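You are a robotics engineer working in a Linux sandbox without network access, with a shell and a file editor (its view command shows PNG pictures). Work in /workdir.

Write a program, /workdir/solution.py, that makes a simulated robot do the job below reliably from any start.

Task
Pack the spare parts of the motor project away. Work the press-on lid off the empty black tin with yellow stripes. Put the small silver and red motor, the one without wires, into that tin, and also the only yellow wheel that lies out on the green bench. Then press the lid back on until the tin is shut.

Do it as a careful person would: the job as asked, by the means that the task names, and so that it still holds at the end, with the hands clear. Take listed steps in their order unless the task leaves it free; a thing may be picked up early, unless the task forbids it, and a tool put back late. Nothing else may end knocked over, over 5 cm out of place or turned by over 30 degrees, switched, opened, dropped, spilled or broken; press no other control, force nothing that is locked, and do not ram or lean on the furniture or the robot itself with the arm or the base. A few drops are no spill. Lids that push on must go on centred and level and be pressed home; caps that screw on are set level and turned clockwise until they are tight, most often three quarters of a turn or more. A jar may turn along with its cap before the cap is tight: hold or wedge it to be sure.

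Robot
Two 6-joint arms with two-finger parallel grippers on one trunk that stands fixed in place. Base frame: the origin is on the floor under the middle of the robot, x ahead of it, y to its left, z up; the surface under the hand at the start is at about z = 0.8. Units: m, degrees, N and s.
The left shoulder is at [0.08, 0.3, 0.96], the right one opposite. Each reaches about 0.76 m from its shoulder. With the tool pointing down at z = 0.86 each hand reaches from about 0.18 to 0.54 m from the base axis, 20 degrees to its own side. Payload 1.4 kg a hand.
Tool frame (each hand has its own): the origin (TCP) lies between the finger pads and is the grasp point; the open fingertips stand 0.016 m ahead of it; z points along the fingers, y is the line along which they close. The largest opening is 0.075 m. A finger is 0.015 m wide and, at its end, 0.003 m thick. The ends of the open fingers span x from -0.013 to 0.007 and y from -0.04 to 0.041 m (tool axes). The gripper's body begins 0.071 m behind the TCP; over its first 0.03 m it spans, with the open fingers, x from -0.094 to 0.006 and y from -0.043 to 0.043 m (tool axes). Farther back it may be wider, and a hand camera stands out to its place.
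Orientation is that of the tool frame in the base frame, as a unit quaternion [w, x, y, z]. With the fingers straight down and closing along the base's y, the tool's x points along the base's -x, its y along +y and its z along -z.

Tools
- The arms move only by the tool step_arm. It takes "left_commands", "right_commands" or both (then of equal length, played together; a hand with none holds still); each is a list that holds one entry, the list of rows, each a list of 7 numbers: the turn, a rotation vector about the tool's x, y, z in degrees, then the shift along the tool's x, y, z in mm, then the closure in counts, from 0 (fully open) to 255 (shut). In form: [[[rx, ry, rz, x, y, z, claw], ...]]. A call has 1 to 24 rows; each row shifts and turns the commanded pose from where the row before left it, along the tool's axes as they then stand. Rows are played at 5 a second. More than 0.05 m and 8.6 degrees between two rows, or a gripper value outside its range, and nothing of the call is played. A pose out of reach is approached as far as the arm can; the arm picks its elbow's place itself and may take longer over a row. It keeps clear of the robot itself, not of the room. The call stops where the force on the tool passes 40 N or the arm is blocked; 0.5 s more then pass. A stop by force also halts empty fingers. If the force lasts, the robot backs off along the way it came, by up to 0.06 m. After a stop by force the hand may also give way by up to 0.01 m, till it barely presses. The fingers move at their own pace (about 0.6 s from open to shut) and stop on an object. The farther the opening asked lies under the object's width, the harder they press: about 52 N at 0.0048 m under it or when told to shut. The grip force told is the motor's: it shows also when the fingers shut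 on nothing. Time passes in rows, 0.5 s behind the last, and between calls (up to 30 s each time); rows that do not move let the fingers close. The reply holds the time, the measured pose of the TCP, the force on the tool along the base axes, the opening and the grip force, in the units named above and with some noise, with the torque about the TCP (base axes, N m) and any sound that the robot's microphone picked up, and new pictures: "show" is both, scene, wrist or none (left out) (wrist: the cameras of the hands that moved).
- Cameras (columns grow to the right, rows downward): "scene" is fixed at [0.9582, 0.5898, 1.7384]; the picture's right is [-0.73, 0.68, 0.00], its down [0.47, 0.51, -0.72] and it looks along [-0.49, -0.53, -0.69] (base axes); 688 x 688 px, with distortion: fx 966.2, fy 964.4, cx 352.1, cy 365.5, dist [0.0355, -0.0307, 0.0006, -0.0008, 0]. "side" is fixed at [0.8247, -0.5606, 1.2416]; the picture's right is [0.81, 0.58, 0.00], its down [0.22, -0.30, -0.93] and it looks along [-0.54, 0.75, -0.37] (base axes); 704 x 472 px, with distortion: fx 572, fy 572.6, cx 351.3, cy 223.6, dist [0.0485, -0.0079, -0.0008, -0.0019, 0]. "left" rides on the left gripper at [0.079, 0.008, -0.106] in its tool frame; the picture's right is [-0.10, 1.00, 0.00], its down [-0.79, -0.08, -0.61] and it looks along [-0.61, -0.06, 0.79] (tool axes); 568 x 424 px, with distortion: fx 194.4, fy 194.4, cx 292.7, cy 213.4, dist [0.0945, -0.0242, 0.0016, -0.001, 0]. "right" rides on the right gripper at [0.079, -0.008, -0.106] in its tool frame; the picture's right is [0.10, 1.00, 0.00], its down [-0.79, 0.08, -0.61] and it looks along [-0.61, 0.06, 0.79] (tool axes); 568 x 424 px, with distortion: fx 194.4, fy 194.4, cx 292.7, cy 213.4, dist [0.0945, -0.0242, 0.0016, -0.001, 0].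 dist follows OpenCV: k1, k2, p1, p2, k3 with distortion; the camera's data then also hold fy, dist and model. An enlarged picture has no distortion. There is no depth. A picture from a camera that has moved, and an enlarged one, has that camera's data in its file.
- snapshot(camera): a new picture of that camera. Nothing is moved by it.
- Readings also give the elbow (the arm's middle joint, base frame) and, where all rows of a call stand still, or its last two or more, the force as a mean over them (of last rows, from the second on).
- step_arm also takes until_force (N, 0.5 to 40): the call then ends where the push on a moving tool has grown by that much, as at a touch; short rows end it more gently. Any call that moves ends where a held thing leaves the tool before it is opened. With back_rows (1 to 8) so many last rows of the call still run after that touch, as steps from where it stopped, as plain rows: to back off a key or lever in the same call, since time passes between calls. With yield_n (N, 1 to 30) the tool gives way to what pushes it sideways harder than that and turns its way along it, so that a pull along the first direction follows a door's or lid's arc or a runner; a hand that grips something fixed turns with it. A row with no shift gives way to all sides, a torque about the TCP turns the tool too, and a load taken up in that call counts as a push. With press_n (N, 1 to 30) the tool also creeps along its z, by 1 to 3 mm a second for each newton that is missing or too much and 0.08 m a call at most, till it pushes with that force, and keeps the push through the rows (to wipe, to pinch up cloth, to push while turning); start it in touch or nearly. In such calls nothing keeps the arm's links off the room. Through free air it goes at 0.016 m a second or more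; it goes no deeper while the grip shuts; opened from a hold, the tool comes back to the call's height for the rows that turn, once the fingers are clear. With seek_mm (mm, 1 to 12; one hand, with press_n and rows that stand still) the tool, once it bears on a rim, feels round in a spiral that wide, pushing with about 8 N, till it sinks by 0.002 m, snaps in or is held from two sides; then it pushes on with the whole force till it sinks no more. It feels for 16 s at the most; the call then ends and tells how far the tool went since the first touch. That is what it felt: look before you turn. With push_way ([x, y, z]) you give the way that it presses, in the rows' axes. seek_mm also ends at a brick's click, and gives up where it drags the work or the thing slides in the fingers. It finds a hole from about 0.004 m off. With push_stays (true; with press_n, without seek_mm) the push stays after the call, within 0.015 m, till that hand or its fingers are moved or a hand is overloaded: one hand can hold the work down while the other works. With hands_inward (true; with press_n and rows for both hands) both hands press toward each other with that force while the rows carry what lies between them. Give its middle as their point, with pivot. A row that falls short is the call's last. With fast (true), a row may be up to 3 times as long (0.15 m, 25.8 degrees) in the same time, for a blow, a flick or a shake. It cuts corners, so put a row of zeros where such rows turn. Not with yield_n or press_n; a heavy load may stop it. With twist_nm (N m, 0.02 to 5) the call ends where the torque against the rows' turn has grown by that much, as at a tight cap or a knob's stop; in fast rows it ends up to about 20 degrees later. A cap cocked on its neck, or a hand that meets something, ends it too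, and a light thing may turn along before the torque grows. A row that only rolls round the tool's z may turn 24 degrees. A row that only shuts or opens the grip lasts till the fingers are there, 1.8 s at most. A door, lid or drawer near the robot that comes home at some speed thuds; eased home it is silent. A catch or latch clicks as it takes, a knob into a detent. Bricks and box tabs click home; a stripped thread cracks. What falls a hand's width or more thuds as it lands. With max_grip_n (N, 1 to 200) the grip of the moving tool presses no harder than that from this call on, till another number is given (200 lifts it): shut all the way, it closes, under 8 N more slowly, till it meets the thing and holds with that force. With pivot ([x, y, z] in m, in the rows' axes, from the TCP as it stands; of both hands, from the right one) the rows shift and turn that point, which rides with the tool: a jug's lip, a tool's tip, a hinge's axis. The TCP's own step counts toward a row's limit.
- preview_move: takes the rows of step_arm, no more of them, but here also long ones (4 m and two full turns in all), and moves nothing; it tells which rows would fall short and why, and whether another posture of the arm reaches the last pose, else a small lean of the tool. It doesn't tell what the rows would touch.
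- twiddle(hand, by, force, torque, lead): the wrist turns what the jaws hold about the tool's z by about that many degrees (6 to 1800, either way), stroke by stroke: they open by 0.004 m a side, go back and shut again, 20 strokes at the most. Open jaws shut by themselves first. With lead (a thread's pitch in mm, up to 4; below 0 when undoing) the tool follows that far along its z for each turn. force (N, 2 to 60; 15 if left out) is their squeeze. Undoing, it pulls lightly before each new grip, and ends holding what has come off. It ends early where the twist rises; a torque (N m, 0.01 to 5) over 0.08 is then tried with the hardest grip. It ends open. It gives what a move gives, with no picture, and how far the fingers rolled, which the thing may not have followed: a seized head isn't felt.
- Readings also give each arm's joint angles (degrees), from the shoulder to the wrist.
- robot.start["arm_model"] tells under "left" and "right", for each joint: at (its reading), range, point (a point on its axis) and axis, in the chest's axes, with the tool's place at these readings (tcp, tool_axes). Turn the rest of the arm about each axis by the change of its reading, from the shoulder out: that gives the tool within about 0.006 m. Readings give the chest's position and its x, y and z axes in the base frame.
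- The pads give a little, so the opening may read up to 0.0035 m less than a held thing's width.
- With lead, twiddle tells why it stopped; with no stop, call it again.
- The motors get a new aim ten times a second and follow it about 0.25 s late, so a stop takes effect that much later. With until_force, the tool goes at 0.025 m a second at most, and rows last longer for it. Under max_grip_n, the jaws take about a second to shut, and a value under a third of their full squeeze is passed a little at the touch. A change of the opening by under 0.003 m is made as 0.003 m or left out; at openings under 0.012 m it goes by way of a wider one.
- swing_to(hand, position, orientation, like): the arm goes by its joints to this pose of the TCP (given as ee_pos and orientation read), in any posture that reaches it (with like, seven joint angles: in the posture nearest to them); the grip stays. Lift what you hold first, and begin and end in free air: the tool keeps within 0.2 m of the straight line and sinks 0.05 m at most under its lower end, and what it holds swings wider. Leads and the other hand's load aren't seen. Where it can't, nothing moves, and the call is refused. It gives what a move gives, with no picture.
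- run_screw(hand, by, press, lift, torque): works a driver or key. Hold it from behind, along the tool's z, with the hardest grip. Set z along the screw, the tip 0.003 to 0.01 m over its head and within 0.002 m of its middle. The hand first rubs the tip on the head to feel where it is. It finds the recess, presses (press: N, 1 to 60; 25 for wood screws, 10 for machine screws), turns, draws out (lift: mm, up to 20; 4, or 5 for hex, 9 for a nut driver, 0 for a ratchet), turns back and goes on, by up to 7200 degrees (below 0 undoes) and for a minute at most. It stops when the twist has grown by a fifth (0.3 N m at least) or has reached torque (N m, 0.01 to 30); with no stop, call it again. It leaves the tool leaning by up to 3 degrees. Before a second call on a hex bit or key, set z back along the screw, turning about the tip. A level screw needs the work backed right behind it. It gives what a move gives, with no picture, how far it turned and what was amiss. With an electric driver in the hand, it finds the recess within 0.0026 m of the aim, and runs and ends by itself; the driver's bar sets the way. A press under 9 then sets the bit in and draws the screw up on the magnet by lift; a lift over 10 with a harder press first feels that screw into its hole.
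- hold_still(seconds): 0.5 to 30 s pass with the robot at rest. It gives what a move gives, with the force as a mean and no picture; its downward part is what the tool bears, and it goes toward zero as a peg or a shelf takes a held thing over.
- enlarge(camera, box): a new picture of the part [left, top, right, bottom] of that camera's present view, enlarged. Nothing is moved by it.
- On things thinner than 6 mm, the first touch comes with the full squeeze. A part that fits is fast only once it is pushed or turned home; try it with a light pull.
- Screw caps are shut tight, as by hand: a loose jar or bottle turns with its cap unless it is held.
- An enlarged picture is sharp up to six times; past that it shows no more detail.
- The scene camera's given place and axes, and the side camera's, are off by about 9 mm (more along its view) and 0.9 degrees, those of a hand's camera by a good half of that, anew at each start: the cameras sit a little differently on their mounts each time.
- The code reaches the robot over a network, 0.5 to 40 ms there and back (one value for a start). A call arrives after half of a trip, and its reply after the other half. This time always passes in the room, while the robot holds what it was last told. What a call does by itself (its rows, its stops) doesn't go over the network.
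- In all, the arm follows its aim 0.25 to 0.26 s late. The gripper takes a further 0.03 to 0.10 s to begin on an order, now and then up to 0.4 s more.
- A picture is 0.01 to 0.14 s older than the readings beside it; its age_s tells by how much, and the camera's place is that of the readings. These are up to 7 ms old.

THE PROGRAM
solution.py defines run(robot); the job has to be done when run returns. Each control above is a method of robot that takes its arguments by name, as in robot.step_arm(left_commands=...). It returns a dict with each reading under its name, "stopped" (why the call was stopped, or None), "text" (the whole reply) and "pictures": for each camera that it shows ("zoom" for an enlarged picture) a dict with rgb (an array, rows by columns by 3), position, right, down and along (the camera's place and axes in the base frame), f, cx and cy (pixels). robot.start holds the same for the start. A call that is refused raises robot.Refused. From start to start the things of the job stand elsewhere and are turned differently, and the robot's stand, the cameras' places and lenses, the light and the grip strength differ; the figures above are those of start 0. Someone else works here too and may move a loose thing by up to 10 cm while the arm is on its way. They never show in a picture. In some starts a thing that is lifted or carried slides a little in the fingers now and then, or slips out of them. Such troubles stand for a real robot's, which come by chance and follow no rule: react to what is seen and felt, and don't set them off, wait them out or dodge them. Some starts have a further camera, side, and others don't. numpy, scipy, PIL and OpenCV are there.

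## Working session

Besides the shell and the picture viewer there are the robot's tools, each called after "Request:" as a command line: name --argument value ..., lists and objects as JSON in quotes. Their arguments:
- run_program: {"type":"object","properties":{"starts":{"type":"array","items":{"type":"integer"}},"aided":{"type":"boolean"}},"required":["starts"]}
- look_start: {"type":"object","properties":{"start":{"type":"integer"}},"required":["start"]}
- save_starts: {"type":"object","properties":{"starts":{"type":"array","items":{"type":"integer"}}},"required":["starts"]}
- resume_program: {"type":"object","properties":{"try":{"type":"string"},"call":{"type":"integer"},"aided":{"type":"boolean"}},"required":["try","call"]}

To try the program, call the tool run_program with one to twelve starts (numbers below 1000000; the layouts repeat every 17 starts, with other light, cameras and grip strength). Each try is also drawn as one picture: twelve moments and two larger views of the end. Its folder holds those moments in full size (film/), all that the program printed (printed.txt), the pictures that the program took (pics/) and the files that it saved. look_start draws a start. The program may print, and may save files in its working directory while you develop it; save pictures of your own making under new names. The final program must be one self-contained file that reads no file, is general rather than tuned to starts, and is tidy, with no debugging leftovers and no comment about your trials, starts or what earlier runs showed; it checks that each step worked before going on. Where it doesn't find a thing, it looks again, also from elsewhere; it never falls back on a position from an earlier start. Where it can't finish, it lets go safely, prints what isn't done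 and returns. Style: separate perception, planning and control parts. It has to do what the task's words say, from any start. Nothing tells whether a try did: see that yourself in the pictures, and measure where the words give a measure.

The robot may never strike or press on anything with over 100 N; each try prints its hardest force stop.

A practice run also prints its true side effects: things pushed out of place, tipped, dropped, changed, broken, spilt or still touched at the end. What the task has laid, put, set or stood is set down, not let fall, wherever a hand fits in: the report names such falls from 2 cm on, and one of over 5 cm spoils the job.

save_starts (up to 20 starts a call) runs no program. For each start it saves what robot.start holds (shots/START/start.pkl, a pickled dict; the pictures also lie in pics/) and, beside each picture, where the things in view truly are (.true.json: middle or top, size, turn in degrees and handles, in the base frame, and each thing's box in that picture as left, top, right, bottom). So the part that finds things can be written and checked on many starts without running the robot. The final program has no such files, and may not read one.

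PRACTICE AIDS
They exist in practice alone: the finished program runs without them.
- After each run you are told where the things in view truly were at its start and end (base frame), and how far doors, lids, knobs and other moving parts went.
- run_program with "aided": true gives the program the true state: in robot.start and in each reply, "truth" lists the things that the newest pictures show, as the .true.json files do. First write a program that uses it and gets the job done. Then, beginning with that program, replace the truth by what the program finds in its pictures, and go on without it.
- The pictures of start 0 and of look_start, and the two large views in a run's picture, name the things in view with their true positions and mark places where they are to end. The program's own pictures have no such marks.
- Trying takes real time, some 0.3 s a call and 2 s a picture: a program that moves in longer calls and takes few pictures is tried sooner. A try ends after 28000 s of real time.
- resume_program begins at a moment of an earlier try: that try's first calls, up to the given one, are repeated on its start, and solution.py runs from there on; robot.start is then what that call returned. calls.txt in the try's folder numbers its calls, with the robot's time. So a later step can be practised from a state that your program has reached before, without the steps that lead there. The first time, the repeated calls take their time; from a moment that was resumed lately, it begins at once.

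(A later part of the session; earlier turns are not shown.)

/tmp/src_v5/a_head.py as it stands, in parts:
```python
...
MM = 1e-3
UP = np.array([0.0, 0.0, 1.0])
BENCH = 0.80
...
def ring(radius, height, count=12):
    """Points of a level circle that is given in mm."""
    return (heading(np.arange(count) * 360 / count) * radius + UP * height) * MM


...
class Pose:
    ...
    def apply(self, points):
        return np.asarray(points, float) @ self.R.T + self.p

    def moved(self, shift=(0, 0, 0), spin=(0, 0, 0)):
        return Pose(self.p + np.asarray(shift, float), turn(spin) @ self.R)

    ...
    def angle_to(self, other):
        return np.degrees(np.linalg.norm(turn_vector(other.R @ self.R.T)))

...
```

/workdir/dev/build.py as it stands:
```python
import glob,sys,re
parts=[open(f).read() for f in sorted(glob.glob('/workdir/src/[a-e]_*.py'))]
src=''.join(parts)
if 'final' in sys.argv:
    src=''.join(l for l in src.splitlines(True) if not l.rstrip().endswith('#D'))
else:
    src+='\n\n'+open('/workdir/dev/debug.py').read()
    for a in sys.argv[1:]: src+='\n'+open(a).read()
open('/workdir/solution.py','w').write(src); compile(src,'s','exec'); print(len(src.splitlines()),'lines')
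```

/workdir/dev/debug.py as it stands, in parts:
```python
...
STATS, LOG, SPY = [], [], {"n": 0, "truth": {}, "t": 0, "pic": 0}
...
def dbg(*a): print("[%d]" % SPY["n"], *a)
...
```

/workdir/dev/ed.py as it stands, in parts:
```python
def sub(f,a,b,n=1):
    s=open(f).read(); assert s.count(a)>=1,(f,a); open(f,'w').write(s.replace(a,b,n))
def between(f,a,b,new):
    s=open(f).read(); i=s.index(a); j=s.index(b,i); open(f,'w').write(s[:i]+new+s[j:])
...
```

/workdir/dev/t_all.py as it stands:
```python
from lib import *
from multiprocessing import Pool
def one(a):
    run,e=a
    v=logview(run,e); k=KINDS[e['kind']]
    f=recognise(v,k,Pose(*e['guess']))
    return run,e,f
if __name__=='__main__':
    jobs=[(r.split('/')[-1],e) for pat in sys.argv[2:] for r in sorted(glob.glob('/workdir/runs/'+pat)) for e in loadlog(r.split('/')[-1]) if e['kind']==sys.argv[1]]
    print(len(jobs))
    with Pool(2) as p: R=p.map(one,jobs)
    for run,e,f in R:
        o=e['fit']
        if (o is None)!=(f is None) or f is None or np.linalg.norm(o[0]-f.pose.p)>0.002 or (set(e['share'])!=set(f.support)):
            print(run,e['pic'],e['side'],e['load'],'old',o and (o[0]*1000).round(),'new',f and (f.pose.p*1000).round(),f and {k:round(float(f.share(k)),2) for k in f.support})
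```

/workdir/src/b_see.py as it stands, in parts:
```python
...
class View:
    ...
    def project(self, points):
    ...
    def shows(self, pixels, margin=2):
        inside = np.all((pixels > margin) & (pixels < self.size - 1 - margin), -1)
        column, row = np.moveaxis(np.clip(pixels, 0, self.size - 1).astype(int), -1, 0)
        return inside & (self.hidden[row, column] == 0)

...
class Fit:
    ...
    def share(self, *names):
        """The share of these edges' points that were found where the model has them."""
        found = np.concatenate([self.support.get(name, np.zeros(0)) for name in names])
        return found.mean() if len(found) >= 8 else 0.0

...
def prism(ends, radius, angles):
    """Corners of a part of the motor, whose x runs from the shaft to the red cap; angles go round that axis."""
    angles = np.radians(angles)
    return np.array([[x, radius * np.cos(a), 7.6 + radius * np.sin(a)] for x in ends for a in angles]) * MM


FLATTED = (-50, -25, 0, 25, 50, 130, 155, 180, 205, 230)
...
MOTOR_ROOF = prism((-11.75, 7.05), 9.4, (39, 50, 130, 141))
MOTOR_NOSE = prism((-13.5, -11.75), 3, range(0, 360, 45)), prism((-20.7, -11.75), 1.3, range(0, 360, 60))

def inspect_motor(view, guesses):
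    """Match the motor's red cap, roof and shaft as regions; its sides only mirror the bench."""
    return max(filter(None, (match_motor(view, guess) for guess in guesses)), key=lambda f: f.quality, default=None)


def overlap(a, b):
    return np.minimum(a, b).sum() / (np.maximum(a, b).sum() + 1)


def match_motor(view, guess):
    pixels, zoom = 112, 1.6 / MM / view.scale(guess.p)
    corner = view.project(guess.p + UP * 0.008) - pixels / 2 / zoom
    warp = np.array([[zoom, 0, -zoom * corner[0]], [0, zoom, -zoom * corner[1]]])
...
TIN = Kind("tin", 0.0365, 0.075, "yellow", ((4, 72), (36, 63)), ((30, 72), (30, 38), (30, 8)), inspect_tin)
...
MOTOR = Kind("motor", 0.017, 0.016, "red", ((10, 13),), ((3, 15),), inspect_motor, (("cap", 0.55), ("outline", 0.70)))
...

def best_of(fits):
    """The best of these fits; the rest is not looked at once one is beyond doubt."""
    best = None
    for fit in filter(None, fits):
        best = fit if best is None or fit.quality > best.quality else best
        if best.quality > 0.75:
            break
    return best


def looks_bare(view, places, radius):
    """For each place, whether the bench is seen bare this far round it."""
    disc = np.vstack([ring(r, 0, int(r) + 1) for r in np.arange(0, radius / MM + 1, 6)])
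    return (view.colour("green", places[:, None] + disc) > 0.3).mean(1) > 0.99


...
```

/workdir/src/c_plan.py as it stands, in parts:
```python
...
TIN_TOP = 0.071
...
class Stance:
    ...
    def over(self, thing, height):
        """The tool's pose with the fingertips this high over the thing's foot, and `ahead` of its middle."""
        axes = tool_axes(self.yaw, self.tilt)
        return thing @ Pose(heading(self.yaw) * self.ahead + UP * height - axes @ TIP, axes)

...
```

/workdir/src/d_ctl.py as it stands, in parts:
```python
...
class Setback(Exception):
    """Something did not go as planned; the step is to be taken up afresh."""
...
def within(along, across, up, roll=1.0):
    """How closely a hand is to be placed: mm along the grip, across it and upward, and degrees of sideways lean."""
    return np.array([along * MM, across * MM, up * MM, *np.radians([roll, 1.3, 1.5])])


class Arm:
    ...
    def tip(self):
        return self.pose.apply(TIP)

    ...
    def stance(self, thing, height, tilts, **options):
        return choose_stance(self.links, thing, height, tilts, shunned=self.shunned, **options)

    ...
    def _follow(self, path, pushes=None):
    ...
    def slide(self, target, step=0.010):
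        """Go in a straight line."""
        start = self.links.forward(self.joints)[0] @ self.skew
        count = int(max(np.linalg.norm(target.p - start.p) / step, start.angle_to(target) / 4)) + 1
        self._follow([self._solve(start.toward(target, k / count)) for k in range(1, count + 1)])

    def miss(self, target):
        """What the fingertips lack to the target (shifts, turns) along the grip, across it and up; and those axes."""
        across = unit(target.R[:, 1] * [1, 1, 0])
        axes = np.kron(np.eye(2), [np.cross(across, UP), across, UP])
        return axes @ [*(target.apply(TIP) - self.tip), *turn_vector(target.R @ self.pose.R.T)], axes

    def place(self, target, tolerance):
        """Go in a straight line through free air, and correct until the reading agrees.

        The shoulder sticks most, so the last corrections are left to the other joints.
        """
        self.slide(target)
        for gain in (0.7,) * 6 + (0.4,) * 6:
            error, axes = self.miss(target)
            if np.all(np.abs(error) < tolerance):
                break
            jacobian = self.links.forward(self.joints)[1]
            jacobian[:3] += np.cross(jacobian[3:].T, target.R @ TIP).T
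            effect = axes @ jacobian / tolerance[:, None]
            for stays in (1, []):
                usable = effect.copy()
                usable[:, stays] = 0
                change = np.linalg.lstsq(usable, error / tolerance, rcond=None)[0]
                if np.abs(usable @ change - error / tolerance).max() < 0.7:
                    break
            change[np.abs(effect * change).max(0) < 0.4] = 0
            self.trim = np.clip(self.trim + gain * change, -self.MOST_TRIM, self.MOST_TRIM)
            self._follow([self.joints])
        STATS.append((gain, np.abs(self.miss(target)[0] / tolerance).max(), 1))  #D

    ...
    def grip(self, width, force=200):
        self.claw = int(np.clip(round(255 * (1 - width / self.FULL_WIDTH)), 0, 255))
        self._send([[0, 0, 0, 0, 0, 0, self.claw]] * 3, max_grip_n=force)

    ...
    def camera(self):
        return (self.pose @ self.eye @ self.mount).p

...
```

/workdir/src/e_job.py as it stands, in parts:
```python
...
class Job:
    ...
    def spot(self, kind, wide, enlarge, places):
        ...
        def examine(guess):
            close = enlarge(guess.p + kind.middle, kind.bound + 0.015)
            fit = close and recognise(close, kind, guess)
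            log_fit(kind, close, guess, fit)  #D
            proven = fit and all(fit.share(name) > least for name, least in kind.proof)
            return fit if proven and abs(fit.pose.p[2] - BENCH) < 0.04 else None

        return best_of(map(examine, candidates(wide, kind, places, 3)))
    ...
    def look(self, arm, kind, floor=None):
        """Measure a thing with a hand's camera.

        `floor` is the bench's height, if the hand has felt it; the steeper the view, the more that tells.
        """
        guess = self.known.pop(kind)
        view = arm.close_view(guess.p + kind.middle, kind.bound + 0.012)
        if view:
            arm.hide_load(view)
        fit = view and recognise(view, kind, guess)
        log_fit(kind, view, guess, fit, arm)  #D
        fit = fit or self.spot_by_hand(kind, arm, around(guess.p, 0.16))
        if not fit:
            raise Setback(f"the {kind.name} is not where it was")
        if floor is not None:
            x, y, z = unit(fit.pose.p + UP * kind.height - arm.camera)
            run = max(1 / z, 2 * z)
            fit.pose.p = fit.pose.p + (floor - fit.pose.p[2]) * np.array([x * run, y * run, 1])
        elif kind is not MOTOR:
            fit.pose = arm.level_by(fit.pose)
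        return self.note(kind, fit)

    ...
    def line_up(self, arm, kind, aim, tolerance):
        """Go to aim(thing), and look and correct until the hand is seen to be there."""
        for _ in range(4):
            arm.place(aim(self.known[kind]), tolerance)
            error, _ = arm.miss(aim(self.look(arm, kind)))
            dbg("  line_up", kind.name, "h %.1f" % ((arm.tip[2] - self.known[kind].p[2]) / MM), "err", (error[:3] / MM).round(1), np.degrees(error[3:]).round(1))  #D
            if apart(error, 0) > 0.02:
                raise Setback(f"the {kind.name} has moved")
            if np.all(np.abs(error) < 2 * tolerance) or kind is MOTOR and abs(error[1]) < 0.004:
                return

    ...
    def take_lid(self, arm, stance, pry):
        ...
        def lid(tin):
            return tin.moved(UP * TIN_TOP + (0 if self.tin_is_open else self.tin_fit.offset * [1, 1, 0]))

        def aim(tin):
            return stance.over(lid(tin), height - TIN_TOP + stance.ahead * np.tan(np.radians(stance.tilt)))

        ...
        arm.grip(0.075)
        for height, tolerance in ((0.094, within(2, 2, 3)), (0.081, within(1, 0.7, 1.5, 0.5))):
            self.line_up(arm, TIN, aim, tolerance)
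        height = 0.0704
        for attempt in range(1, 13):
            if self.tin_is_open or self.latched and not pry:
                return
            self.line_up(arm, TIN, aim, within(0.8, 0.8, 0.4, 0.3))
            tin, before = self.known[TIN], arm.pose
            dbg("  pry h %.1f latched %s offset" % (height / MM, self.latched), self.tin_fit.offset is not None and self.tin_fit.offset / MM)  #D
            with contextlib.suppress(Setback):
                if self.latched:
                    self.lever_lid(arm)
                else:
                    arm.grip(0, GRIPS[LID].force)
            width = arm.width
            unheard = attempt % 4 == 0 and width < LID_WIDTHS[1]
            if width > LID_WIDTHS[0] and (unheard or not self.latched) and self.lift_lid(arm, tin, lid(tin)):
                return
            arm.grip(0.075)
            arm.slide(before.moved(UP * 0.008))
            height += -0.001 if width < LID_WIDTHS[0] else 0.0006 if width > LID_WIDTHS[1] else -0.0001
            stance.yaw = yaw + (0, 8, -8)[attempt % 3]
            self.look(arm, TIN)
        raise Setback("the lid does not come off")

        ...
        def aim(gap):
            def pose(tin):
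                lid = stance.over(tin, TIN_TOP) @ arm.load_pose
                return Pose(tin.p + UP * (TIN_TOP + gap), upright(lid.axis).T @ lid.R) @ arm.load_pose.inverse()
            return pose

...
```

```bash
cd /workdir && PYTHONPATH=dev python3 - <<'E'
from ed import *
sub(B,'''MOTOR_NOSE = ''','''MOTOR_HALO = prism((-12, 19), 11, FLATTED)
MOTOR_NOSE = ''')
sub(B,'''    """Match the motor's red cap, roof and shaft as regions; its sides only mirror the bench."""
    return max(filter(None, (match_motor(view, guess) for guess in guesses)), key=lambda f: f.quality, default=None)
''','''    """Match the motor's red cap, roof and shaft as regions; its sides only mirror the bench."""
    fits = (match_motor(view, guess) for guess in guesses)
    return max((f for f in fits if f and not has_amber_cap(view, f.pose)), key=lambda f: f.quality, default=None)


def has_amber_cap(view, motor):
    """That is what tells the wired motor from the spare one."""
    hull = cv2.convexHull(view.project(motor.apply(MOTOR_HALO)).astype(np.int32))
    halo = cv2.fillConvexPoly(np.zeros_like(view.hidden), hull, 1) > 0
    return np.sum(view.maps["yellow"][halo] > 0.99) > 0.13 * halo.sum()
''')
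sub(B,'''def best_of(fits):''','''def is_proven(view, kind, fit):
    """A thing that has look-alikes counts only where it is wholly in view and fits well."""
    whole = view.shows(view.project(fit.pose.apply(ring(kind.radius / MM, kind.height / MM)))).all()
    return all(whole and fit.share(name) > least for name, least in kind.proof)


def best_of(fits):''')
sub(J,'''            proven = fit and all(fit.share(name) > least for name, least in kind.proof)
            return fit if proven and abs(fit.pose.p[2] - BENCH) < 0.04 else None
''','''            return fit if fit and is_proven(wide, kind, fit) and abs(fit.pose.p[2] - BENCH) < 0.04 else None
''')
sub(J,'''        """Measure a thing with a hand's camera.

''','''        """Measure a thing with a hand's camera; a motor that shows too little from low down keeps its last measure.

''')
sub(J,'''        if not fit:
            raise Setback(f"the {kind.name} is not where it was")
''','''        if not fit and kind is MOTOR and arm.tip[2] - guess.p[2] < 0.07:
            fit = view and not looks_bare(view, guess.p[None], 0.007)[0] and Fit(guess, {})
            dbg("    kept", bool(fit))  #D
        if not fit:
            raise Setback(f"the {kind.name} is not where it was")
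''')
sub(J,'''        for _ in range(4):
            arm.place(aim(self.known[kind]), tolerance)
            error, _ = arm.miss(aim(self.look(arm, kind)))
''','''        skew, trim = arm.skew, arm.trim
        for _ in range(4):
            arm.place(aim(self.known[kind]), tolerance)
            error, _ = arm.miss(aim(self.look(arm, kind)))
            if arm.skew.angle_to(skew) > 2.5:
                arm.skew, arm.trim = skew, trim
                raise Setback(f"the hand is tipping the {kind.name}")
''')
between(J,'''        def aim(tin):
            return stance.over(lid(tin), height''','''            tin, before = self.known[TIN], arm.pose''','''        def aim(height):
            lift = height - TIN_TOP + stance.ahead * np.tan(np.radians(stance.tilt))
            return lambda tin: stance.over(lid(tin), lift)

        stance.ahead, yaw, height = 0.0035, stance.yaw, 0.0704
        arm.grip(0.075)
        self.line_up(arm, TIN, aim(0.094), within(2, 2, 3))
        for attempt in range(1, 13):
            self.line_up(arm, TIN, aim(0.081), within(1, 0.7, 1.5, 0.5))
            if self.tin_is_open or self.latched and not pry:
                return
            self.line_up(arm, TIN, aim(height), within(0.8, 0.8, 0.4, 0.3))
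''')
sub(J,'''            stance.yaw = yaw + (0, 8, -8)[attempt % 3]
            self.look(arm, TIN)
''','''            stance.yaw = yaw + (0, 8, -8)[attempt % 3]
''')
sub(J,'arm.slide(before.moved(UP * 0.008))','arm.slide(before.moved(UP * 0.011))')
sub(D,'''        The shoulder sticks most, so the last corrections are left to the other joints.
        """
        self.slide(target)
''','''        The shoulder sticks most, so the last corrections are left to the other joints.
        If something holds the hand up, the corrections are taken back.
        """
        self.slide(target)
        trim = self.trim
''')
sub(D,'''        STATS.append(''','''        if self.miss(target)[0][2] < -max(0.0015, 1.5 * tolerance[2]):
            dbg("    held up", self.miss(target)[0][:3] / MM, np.degrees(self.trim - trim))  #D
            self.trim = trim
            self._follow([self.joints])
        STATS.append(''')
E
sed -n '/def take_lid/,/does not come off/p' src/e_job.py; cat dev/ed.py; python3 dev/build.py; cd dev; python3 t_all.py motor '038*' '039*' '040*' '042*' | grep -v "old None new None"
```

```text
    def take_lid(self, arm, stance, pry):
        """Take the lid off the tin; one that is latched only with `pry`.

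        The grip's width tells whether the fingertips are over the lid's edge, on it, or under it on the tin.
        """
        def lid(tin):
            return tin.moved(UP * TIN_TOP + (0 if self.tin_is_open else self.tin_fit.offset * [1, 1, 0]))

        def aim(height):
            lift = height - TIN_TOP + stance.ahead * np.tan(np.radians(stance.tilt))
            return lambda tin: stance.over(lid(tin), lift)

        stance.ahead, yaw, height = 0.0035, stance.yaw, 0.0704
        arm.grip(0.075)
        self.line_up(arm, TIN, aim(0.094), within(2, 2, 3))
        for attempt in range(1, 13):
            self.line_up(arm, TIN, aim(0.081), within(1, 0.7, 1.5, 0.5))
            if self.tin_is_open or self.latched and not pry:
                return
            self.line_up(arm, TIN, aim(height), within(0.8, 0.8, 0.4, 0.3))
            tin, before = self.known[TIN], arm.pose
            dbg("  pry h %.1f latched %s offset" % (height / MM, self.latched), self.tin_fit.offset is not None and self.tin_fit.offset / MM)  #D
            with contextlib.suppress(Setback):
                if self.latched:
                    self.lever_lid(arm)
                else:
                    arm.grip(0, GRIPS[LID].force)
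            width = arm.width
            unheard = attempt % 4 == 0 and width < LID_WIDTHS[1]
            if width > LID_WIDTHS[0] and (unheard or not self.latched) and self.lift_lid(arm, tin, lid(tin)):
                return
            arm.grip(0.075)
            arm.slide(before.moved(UP * 0.011))
            height += -0.001 if width < LID_WIDTHS[0] else 0.0006 if width > LID_WIDTHS[1] else -0.0001
            stance.yaw = yaw + (0, 8, -8)[attempt % 3]
        raise Setback("the lid does not come off")
def sub(f,a,b,n=1):
    s=open(f).read(); assert s.count(a)>=1,(f,a); open(f,'w').write(s.replace(a,b,n))
def between(f,a,b,new):
    s=open(f).read(); i=s.index(a); j=s.index(b,i); open(f,'w').write(s[:i]+new+s[j:])
A,B,C,D,J=('/workdir/src/'+n for n in ('a_head.py','b_see.py','c_plan.py','d_ctl.py','e_job.py'))
1681 lines
361
038_start100 8 None None old [ 427. -100.  796.] new [429. -95. 801.] {'cap': 0.94, 'outline': 0.86}
038_start100 23 right None old [ 409. -101.  790.] new [ 411. -106.  800.] {'cap': 0.84, 'outline': 0.87}
038_start100 24 right None old [ 411. -101.  793.] new [ 411. -105.  799.] {'cap': 0.85, 'outline': 0.86}
038_start100 25 right None old [412. -97. 792.] new [ 412. -103.  798.] {'cap': 0.82, 'outline': 0.85}
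038_start100 26 right None old [411. -97. 792.] new [ 412. -105.  801.] {'cap': 0.75, 'outline': 0.82}
038_start100 27 right None old [412. -99. 793.] new [ 413. -106.  801.] {'cap': 0.65, 'outline': 0.83}
038_start100 36 None None old [559.   7. 812.] new None None
038_start100 37 None None old [553.   6. 818.] new None None
038_start101 8 None None old [ 475. -107.  797.] new [485. -95. 810.] {'cap': 0.93, 'outline': 0.82}
038_start101 26 right None old [470. -85. 795.] new [471. -93. 806.] {'cap': 0.87, 'outline': 0.87}
038_start101 27 right None old [469. -87. 796.] new [470. -93. 803.] {'cap': 0.77, 'outline': 0.85}
038_start101 28 right None old [469. -89. 797.] new [470. -96. 804.] {'cap': 0.58, 'outline': 0.84}
038_start101 29 right None old [469. -90. 798.] new [470. -98. 804.] {'cap': 0.47, 'outline': 0.81}
038_start101 30 right None old [469. -92. 800.] new [ 470. -100.  806.] {'cap': 0.42, 'outline': 0.81}
038_start102 8 None None old [ 499. -161.  795.] new [ 501. -164.  800.] {'cap': 0.85, 'outline': 0.85}
038_start102 26 right None old [ 528. -137.  792.] new [ 526. -142.  799.] {'cap': 0.57, 'outline': 0.86}
038_start102 27 right None old [ 529. -141.  791.] new [ 526. -150.  804.] {'cap': 0.82, 'outline': 0.87}
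038_start102 28 right None old [ 523. -142.  798.] new [ 522. -148.  802.] {'cap': 0.69, 'outline': 0.81}
038_start102 29 right None old [ 521. -143.  800.] new [ 521. -147.  803.] {'cap': 0.59, 'outline': 0.77}
038_start102 30 right None old [ 522. -139.  800.] new [ 519. -150.  806.] {'cap': 0.6, 'outline': 0.73}
038_start102 31 right None old [ 520. -149.  804.] new [ 519. -153.  807.] {'cap': 0.5, 'outline': 0.73}
038_start103 12 None None old [ 513. -117.  798.] new [ 515. -120.  807.] {'cap': 0.82, 'outline': 0.85}
038_start103 27 right None old [ 513. -106.  797.] new [ 512. -110.  803.] {'cap': 0.82, 'outline': 0.82}
038_start103 28 right None old [515. -91. 790.] new [514. -99. 797.] {'cap': 0.64, 'outline': 0.8}
038_start103 29 right None old [515. -94. 795.] new [515. -98. 797.] {'cap': 0.39, 'outline': 0.76}
038_start103 30 right None old [516. -97. 796.] new [ 516. -102.  798.] {'cap': 0.23, 'outline': 0.73}
038_start104 8 None None old [449. -94. 797.] new [450. -95. 802.] {'cap': 0.74, 'outline': 0.85}
038_start104 23 left None old [ 468. -110.  799.] new [ 466. -103.  807.] {'cap': 0.95, 'outline': 0.92}
038_start104 24 left None old [ 465. -109.  802.] new [ 463. -100.  807.] {'cap': 0.94, 'outline': 0.93}
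038_start104 25 left None old [ 464. -109.  803.] new [ 463. -101.  806.] {'cap': 0.94, 'outline': 0.95}
038_start104 26 left None old [ 464. -106.  804.] new [463. -98. 807.] {'cap': 0.95, 'outline': 0.95}
038_start104 27 left None old [ 465. -106.  805.] new [464. -98. 807.] {'cap': 0.96, 'outline': 0.95}
038_start105 8 None None old [ 401. -100.  800.] new [401. -99. 803.] {'cap': 0.88, 'outline': 0.85}
038_start105 23 right None old [ 411. -101.  792.] new [ 410. -105.  802.] {'cap': 0.84, 'outline': 0.88}
038_start105 24 right None old [413. -99. 790.] new [ 414. -104.  799.] {'cap': 0.85, 'outline': 0.86}
038_start105 25 right None old [413. -98. 792.] new [ 414. -102.  798.] {'cap': 0.83, 'outline': 0.83}
038_start105 26 right None old [414. -96. 792.] new [ 414. -101.  798.] {'cap': 0.73, 'outline': 0.79}
038_start105 27 right None old [414. -96. 793.] new [ 414. -102.  799.] {'cap': 0.69, 'outline': 0.79}
038_start106 8 None None old [ 428. -149.  796.] new [ 431. -145.  802.] {'cap': 0.93, 'outline': 0.9}
038_start106 29 right None old [ 416. -141.  795.] new [ 416. -144.  803.] {'cap': 0.83, 'outline': 0.82}
038_start106 30 right None old [ 414. -143.  795.] new [ 415. -147.  802.] {'cap': 0.85, 'outline': 0.82}
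038_start106 31 right None old [ 415. -144.  794.] new [ 415. -148.  799.] {'cap': 0.85, 'outline': 0.79}
038_start106 32 right None old [ 415. -146.  797.] new [ 415. -149.  801.] {'cap': 0.8, 'outline': 0.76}
038_start106 33 right None old [ 416. -144.  794.] new [ 415. -152.  803.] {'cap': 0.73, 'outline': 0.76}
038_start107 34 right None old [429. -86. 795.] new [429. -91. 805.] {'cap': 0.84, 'outline': 0.88}
038_start107 35 right None old [422. -85. 795.] new [424. -92. 805.] {'cap': 0.74, 'outline': 0.87}
038_start107 36 right None old [422. -84. 797.] new [424. -90. 806.] {'cap': 0.75, 'outline': 0.87}
038_start107 37 right None old [421. -85. 798.] new [422. -90. 804.] {'cap': 0.7, 'outline': 0.86}
038_start107 39 right None old [420. -89. 803.] new [420. -91. 806.] {'cap': 0.59, 'outline': 0.82}
038_start108 8 None None old [ 469. -132.  795.] new [ 473. -122.  808.] {'cap': 0.93, 'outline': 0.87}
038_start108 23 right None old [ 456. -111.  792.] new [ 457. -109.  798.] {'cap': 0.84, 'outline': 0.9}
038_start108 27 None None old [606.   7. 794.] new [603.   6. 797.] {'cap': 0.66, 'outline': 0.67}
038_start109 8 None None old [ 515. -103.  792.] new [521. -96. 805.] {'cap': 0.92, 'outline': 0.91}
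038_start109 26 right None old [520. -80. 795.] new [519. -82. 797.] {'cap': 0.39, 'outline': 0.82}
038_start109 27 right None old [515. -88. 802.] new [513. -95. 809.] {'cap': 0.84, 'outline': 0.84}
038_start109 28 right None old [517. -92. 804.] new [514. -99. 809.] {'cap': 0.77, 'outline': 0.78}
038_start109 29 right None old [516. -94. 805.] new [ 513. -101.  809.] {'cap': 0.67, 'outline': 0.77}
038_start109 30 right None old [516. -95. 807.] new [ 512. -105.  811.] {'cap': 0.63, 'outline': 0.73}
038_start109 31 right None old [514. -96. 808.] new [ 512. -101.  810.] {'cap': 0.67, 'outline': 0.73}
039_start100 8 None None old [ 427. -100.  796.] new [427. -98. 798.] {'cap': 0.94, 'outline': 0.86}
039_start100 23 right None old [ 410. -103.  792.] new [ 411. -106.  801.] {'cap': 0.84, 'outline': 0.87}
039_start100 24 right None old [411. -99. 791.] new [ 411. -105.  799.] {'cap': 0.86, 'outline': 0.85}
039_start100 25 right None old [411. -98. 792.] new [ 412. -103.  798.] {'cap': 0.8, 'outline': 0.85}
039_start100 26 right None old [411. -97. 792.] new [ 412. -105.  801.] {'cap': 0.71, 'outline': 0.83}
039_start100 27 right None old [413. -99. 793.] new [ 413. -103.  798.] {'cap': 0.76, 'outline': 0.81}
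039_start100 32 None None old [520. -63. 803.] new [524. -57. 809.] {'cap': 0.9, 'outline': 0.84}
039_start100 33 right None old [511. -72. 794.] new [506. -72. 802.] {'cap': 0.85, 'outline': 0.87}
039_start100 34 right None old [516. -71. 793.] new [508. -72. 800.] {'cap': 0.7, 'outline': 0.8}
039_start100 35 right None old [516. -71. 795.] new [511. -72. 798.] {'cap': 0.67, 'outline': 0.78}
039_start100 36 right None old [519. -69. 795.] new [506. -72. 801.] {'cap': 0.59, 'outline': 0.76}
039_start100 37 right None old [517. -69. 796.] new [513. -71. 798.] {'cap': 0.62, 'outline': 0.71}
039_start100 46 None None old [540.  -1. 830.] new None None
039_start103 12 None None old [ 513. -117.  798.] new [ 515. -120.  807.] {'cap': 0.82, 'outline': 0.85}
039_start103 39 right None old [ 513. -100.  790.] new [ 513. -105.  797.] {'cap': 0.85, 'outline': 0.84}
039_start103 40 right None old [514. -94. 792.] new [ 513. -101.  797.] {'cap': 0.66, 'outline': 0.8}
039_start103 41 right None old [515. -96. 796.] new [515. -98. 798.] {'cap': 0.35, 'outline': 0.77}
039_start103 42 right None old [516. -94. 795.] new [ 515. -104.  800.] {'cap': 0.25, 'outline': 0.72}
039_start103 43 right None old [516. -96. 796.] new [ 515. -106.  800.] {'cap': 0.16, 'outline': 0.71}
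039_start103 56 None None old [475. -98. 803.] new [474. -95. 798.] {'cap': 0.76, 'outline': 0.77}
039_start104 8 None None old [449. -94. 797.] new [450. -95. 802.] {'cap': 0.75, 'outline': 0.85}
039_start104 23 left None old [ 467. -112.  798.] new [ 465. -102.  807.] {'cap': 0.96, 'outline': 0.92}
039_start104 30 None None old [ 403. -130.  800.] new [ 405. -133.  807.] {'cap': 0.81, 'outline': 0.83}
039_start104 31 left None old [ 416. -142.  795.] new [ 408. -141.  803.] {'cap': 0.91, 'outline': 0.75}
039_start104 32 left None old [ 421. -139.  798.] new [ 412. -139.  803.] {'cap': 0.92, 'outline': 0.67}
039_start104 33 left None old [ 422. -141.  799.] new [ 413. -141.  802.] {'cap': 0.91, 'outline': 0.63}
039_start104 34 left None old [ 425. -141.  799.] new [ 417. -140.  802.] {'cap': 0.89, 'outline': 0.56}
039_start104 35 left None old None new [ 421. -140.  799.] {'cap': 0.79, 'outline': 0.46}
039_start104 37 None None old None new [ 428. -140.  797.] {'cap': 0.79, 'outline': 0.49}
039_start104 38 None None old None new [ 427. -142.  798.] {'cap': 0.78, 'outline': 0.46}
039_start104 43 None None old [ 402. -129.  796.] new [ 404. -132.  805.] {'cap': 0.81, 'outline': 0.82}
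039_start104 44 left None old [ 416. -142.  796.] new [ 408. -141.  803.] {'cap': 0.91, 'outline': 0.77}
039_start104 45 left None old [ 420. -140.  799.] new [ 413. -140.  803.] {'cap': 0.93, 'outline': 0.67}
039_start104 46 left None old [ 424. -140.  799.] new [ 414. -140.  803.] {'cap': 0.92, 'outline': 0.65}
039_start104 47 left None old [ 423. -140.  800.] new [ 414. -139.  803.] {'cap': 0.91, 'outline': 0.55}
039_start104 48 left None old None new [ 422. -140.  799.] {'cap': 0.78, 'outline': 0.47}
039_start104 50 None None old None new [ 435. -141.  795.] {'cap': 0.72, 'outline': 0.44}
039_start104 51 None None old None new [ 421. -139.  800.] {'cap': 0.8, 'outline': 0.46}
039_start104 56 None None old [ 402. -130.  797.] new [ 404. -131.  804.] {'cap': 0.81, 'outline': 0.83}
039_start104 57 left None old [ 418. -149.  798.] new [ 417. -149.  805.] {'cap': 0.74, 'outline': 0.84}
039_start104 58 left None old [ 419. -141.  794.] new [ 420. -142.  804.] {'cap': 0.77, 'outline': 0.84}
039_start104 59 left None old [ 420. -140.  794.] new [ 420. -140.  803.] {'cap': 0.74, 'outline': 0.85}
039_start104 60 left None old [ 418. -138.  792.] new [ 419. -139.  800.] {'cap': 0.73, 'outline': 0.69}
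039_start104 61 left None old [ 419. -138.  792.] new [ 419. -138.  796.] {'cap': 0.76, 'outline': 0.66}
039_start104 66 None None old [416. 129. 799.] new [418. 124. 806.] {'cap': 0.73, 'outline': 0.73}
039_start104 67 None None old [605.  19. 814.] new None None
039_start104 68 None None old [674.  56. 798.] new [674.  55. 803.] {'cap': 0.17, 'outline': 0.66}
039_start104 72 None None old [ 638. -143.  802.] new None None
039_start104 74 None None old [438. 115. 796.] new [432. 119. 809.] {'cap': 0.74, 'outline': 0.78}
039_start104 75 left None old [440. 109. 793.] new [440. 109. 797.] {'cap': 0.76, 'outline': 0.85}
039_start104 76 left None old [436. 114. 793.] new [438. 114. 799.] {'cap': 0.8, 'outline': 0.85}
039_start104 77 left None old [435. 116. 792.] new [436. 116. 797.] {'cap': 0.84, 'outline': 0.73}
039_start104 78 left None old [435. 117. 792.] new [436. 118. 798.] {'cap': 0.8, 'outline': 0.76}
039_start106 8 None None old [ 428. -149.  796.] new [ 431. -145.  802.] {'cap': 0.93, 'outline': 0.9}
039_start106 23 right None old [ 416. -142.  799.] new [ 416. -144.  804.] {'cap': 0.83, 'outline': 0.83}
039_start106 24 right None old [ 415. -143.  795.] new [ 415. -147.  803.] {'cap': 0.86, 'outline': 0.82}
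039_start106 25 right None old [ 415. -146.  796.] new [ 415. -149.  801.] {'cap': 0.83, 'outline': 0.8}
039_start106 26 right None old [ 415. -146.  796.] new [ 415. -150.  801.] {'cap': 0.75, 'outline': 0.76}
039_start106 31 None None old [446. -87. 798.] new [448. -87. 799.] {'cap': 0.78, 'outline': 0.77}
039_start106 32 right None old [434. -83. 798.] new [432. -82. 804.] {'cap': 0.87, 'outline': 0.83}
039_start106 35 right None old [430. -85. 800.] new [432. -87. 799.] {'cap': 0.74, 'outline': 0.64}
039_start107 26 right None old [429. -86. 796.] new [429. -92. 805.] {'cap': 0.8, 'outline': 0.88}
039_start107 27 right None old [422. -84. 795.] new [424. -91. 806.] {'cap': 0.75, 'outline': 0.86}
039_start107 28 right None old [423. -84. 797.] new [424. -89. 805.] {'cap': 0.72, 'outline': 0.87}
039_start107 29 right None old [421. -85. 797.] new [422. -90. 804.] {'cap': 0.73, 'outline': 0.85}
039_start107 30 right None old [419. -81. 796.] new [421. -89. 805.] {'cap': 0.6, 'outline': 0.82}
039_start107 31 right None old [420. -87. 800.] new [422. -91. 806.] {'cap': 0.57, 'outline': 0.83}
039_start107 40 None None old [445.  73. 800.] new [445.  75. 798.] {'cap': 0.77, 'outline': 0.8}
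039_start107 41 left None old [446.  71. 797.] new [447.  72. 810.] {'cap': 0.83, 'outline': 0.86}
039_start107 42 left None old [446.  71. 799.] new [447.  72. 809.] {'cap': 0.86, 'outline': 0.86}
039_start107 43 left None old [446.  70. 801.] new [448.  72. 811.] {'cap': 0.86, 'outline': 0.84}
039_start107 44 left None old [446.  70. 803.] new [447.  72. 811.] {'cap': 0.87, 'outline': 0.83}
039_start108 8 None None old [ 469. -132.  795.] new [ 473. -122.  808.] {'cap': 0.93, 'outline': 0.87}
039_start108 23 right None old [ 455. -111.  794.] new [ 455. -110.  798.] {'cap': 0.82, 'outline': 0.91}
039_start108 24 right None old [ 460. -109.  789.] new [ 459. -106.  796.] {'cap': 0.91, 'outline': 0.91}
039_start108 25 right None old [ 461. -107.  789.] new [ 460. -103.  797.] {'cap': 0.9, 'outline': 0.89}
039_start108 26 right None old [ 462. -105.  792.] new [ 462. -102.  798.] {'cap': 0.9, 'outline': 0.88}
039_start108 27 right None old [ 463. -107.  790.] new [ 462. -103.  797.] {'cap': 0.92, 'outline': 0.88}
039_start108 32 None None old [ 461. -119.  794.] new [ 466. -107.  810.] {'cap': 0.82, 'outline': 0.79}
039_start108 33 right None old [463. -89. 793.] new [459. -94. 803.] {'cap': 0.92, 'outline': 0.88}
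039_start108 34 right None old [462. -89. 792.] new [459. -92. 801.] {'cap': 0.93, 'outline': 0.88}
039_start108 35 right None old [462. -90. 793.] new [458. -94. 801.] {'cap': 0.94, 'outline': 0.84}
039_start108 36 right None old [463. -90. 793.] new [458. -95. 801.] {'cap': 0.94, 'outline': 0.85}
039_start108 42 None None old [ 462. -116.  798.] new [ 466. -107.  810.] {'cap': 0.84, 'outline': 0.79}
039_start108 43 right None old [460. -86. 795.] new [458. -92. 806.] {'cap': 0.9, 'outline': 0.91}
039_start108 44 right None old [461. -87. 794.] new [458. -93. 804.] {'cap': 0.89, 'outline': 0.9}
039_start108 45 right None old [462. -91. 794.] new [460. -95. 801.] {'cap': 0.92, 'outline': 0.89}
039_start108 46 right None old [463. -90. 794.] new [460. -95. 800.] {'cap': 0.94, 'outline': 0.87}
039_start108 47 right None old [462. -90. 795.] new [460. -96. 802.] {'cap': 0.92, 'outline': 0.89}
040_start104 48 None None old [604.  23. 807.] new None None
040_start104 49 None None old [602.  21. 800.] new None None
040_start104 63 None None old [604.  22. 807.] new None None
040_start104 65 None None old [602.  21. 800.] new None None
040_start104 77 None None old [599.  19. 802.] new None None
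040_start104 88 None None old [604.  20. 809.] new None None
040_start104 89 None None old [599.  20. 800.] new None None
040_start104 99 None None old [605.  23. 807.] new None None
040_start104 101 None None old [602.  21. 800.] new None None
040_start104 108 None None old [604.  12. 811.] new None None
040_start104 111 None None old [605.  22. 809.] new None None
040_start104 113 None None old [604.  21. 800.] new None None
040_start104 125 None None old [599.  20. 800.] new None None
040_start104 136 None None old [603.  25. 804.] new None None
040_start104 137 None None old [603.  22. 800.] new None None
040_start104 148 None None old [604.  21. 811.] new None None
040_start104 149 None None old [599.  19. 801.] new None None
040_start111 67 None None old [621.  -1. 809.] new None None
040_start111 68 None None old [618.   4. 806.] new None None
```

```bash
cd /workdir && cat dev/drop.py; sed -n 95,118p runs/041_start203/calls.txt | tr '\n' ';'
```

```text
_carry = Job.carry_to_tin
_dropped = set()
def carry_dropping(self, arm):
    kind = arm.load
    if kind not in _dropped and kind is not LID:
        _dropped.add(kind)
        rng = np.random.default_rng(int(abs(self.known[TIN].p[0]) * 1e6) + len(_dropped))
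        stance = self.stance_at_tin(arm, kind, self.known[TIN])
        goal = stance.over(on_bench(self.known[TIN]), HOVER)
        way = unit((arm.tip - goal.apply(TIP)) * [1, 1, 0])
        off = rng.choice([0.028, 0.036, 0.042, 0.07])
        self.hover(arm, goal.moved(way * off))
        arm.grip(arm.width + 0.008); arm.grip(0, 25)
        dbg("TEST DROP", kind.name, off, arm.width)
        self.robot.snapshot(camera=arm.side)
        raise Setback("test drop")
    return _carry(self, arm)
Job.carry_to_tin = carry_dropping
95 92.3 s step_arm;96 92.3 s enlarge;97 94.8 s step_arm;98 97.3 s step_arm;99 98.2 s step_arm;100 102.1 s step_arm;101 103.2 s step_arm;102 104.4 s step_arm;103 105.2 s step_arm;104 106.9 s step_arm;105 106.9 s snapshot;106 107.4 s enlarge;107 108.3 s snapshot;108 108.4 s enlarge;109 108.7 s enlarge;110 108.9 s enlarge;111 109.1 s snapshot;112 109.4 s enlarge;113 109.7 s enlarge;114 109.9 s enlarge;115 110.2 s snapshot;116 110.4 s enlarge;117 110.5 s enlarge;118 110.9 s snapshot;
```

```bash
cd /workdir && cat > dev/tip.py <<'E'
_line = Job.line_up
_count = [0]
def line_askew(self, arm, kind, aim, tolerance):
    if kind is TIN and abs(tolerance[2] - 0.0004) < 1e-6 and _count[0] < 2:
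        _count[0] += 1
        off = (0.003, -0.004)[_count[0] - 1]
        dbg("TEST askew", off)
        return _line(self, arm, kind, lambda t: aim(t).moved(aim(t).R[:, 1] * off), tolerance)
    return _line(self, arm, kind, aim, tolerance)
Job.line_up = line_askew
E
python3 dev/build.py dev/tip.py dev/drop.py
```

```text
1711 lines
```

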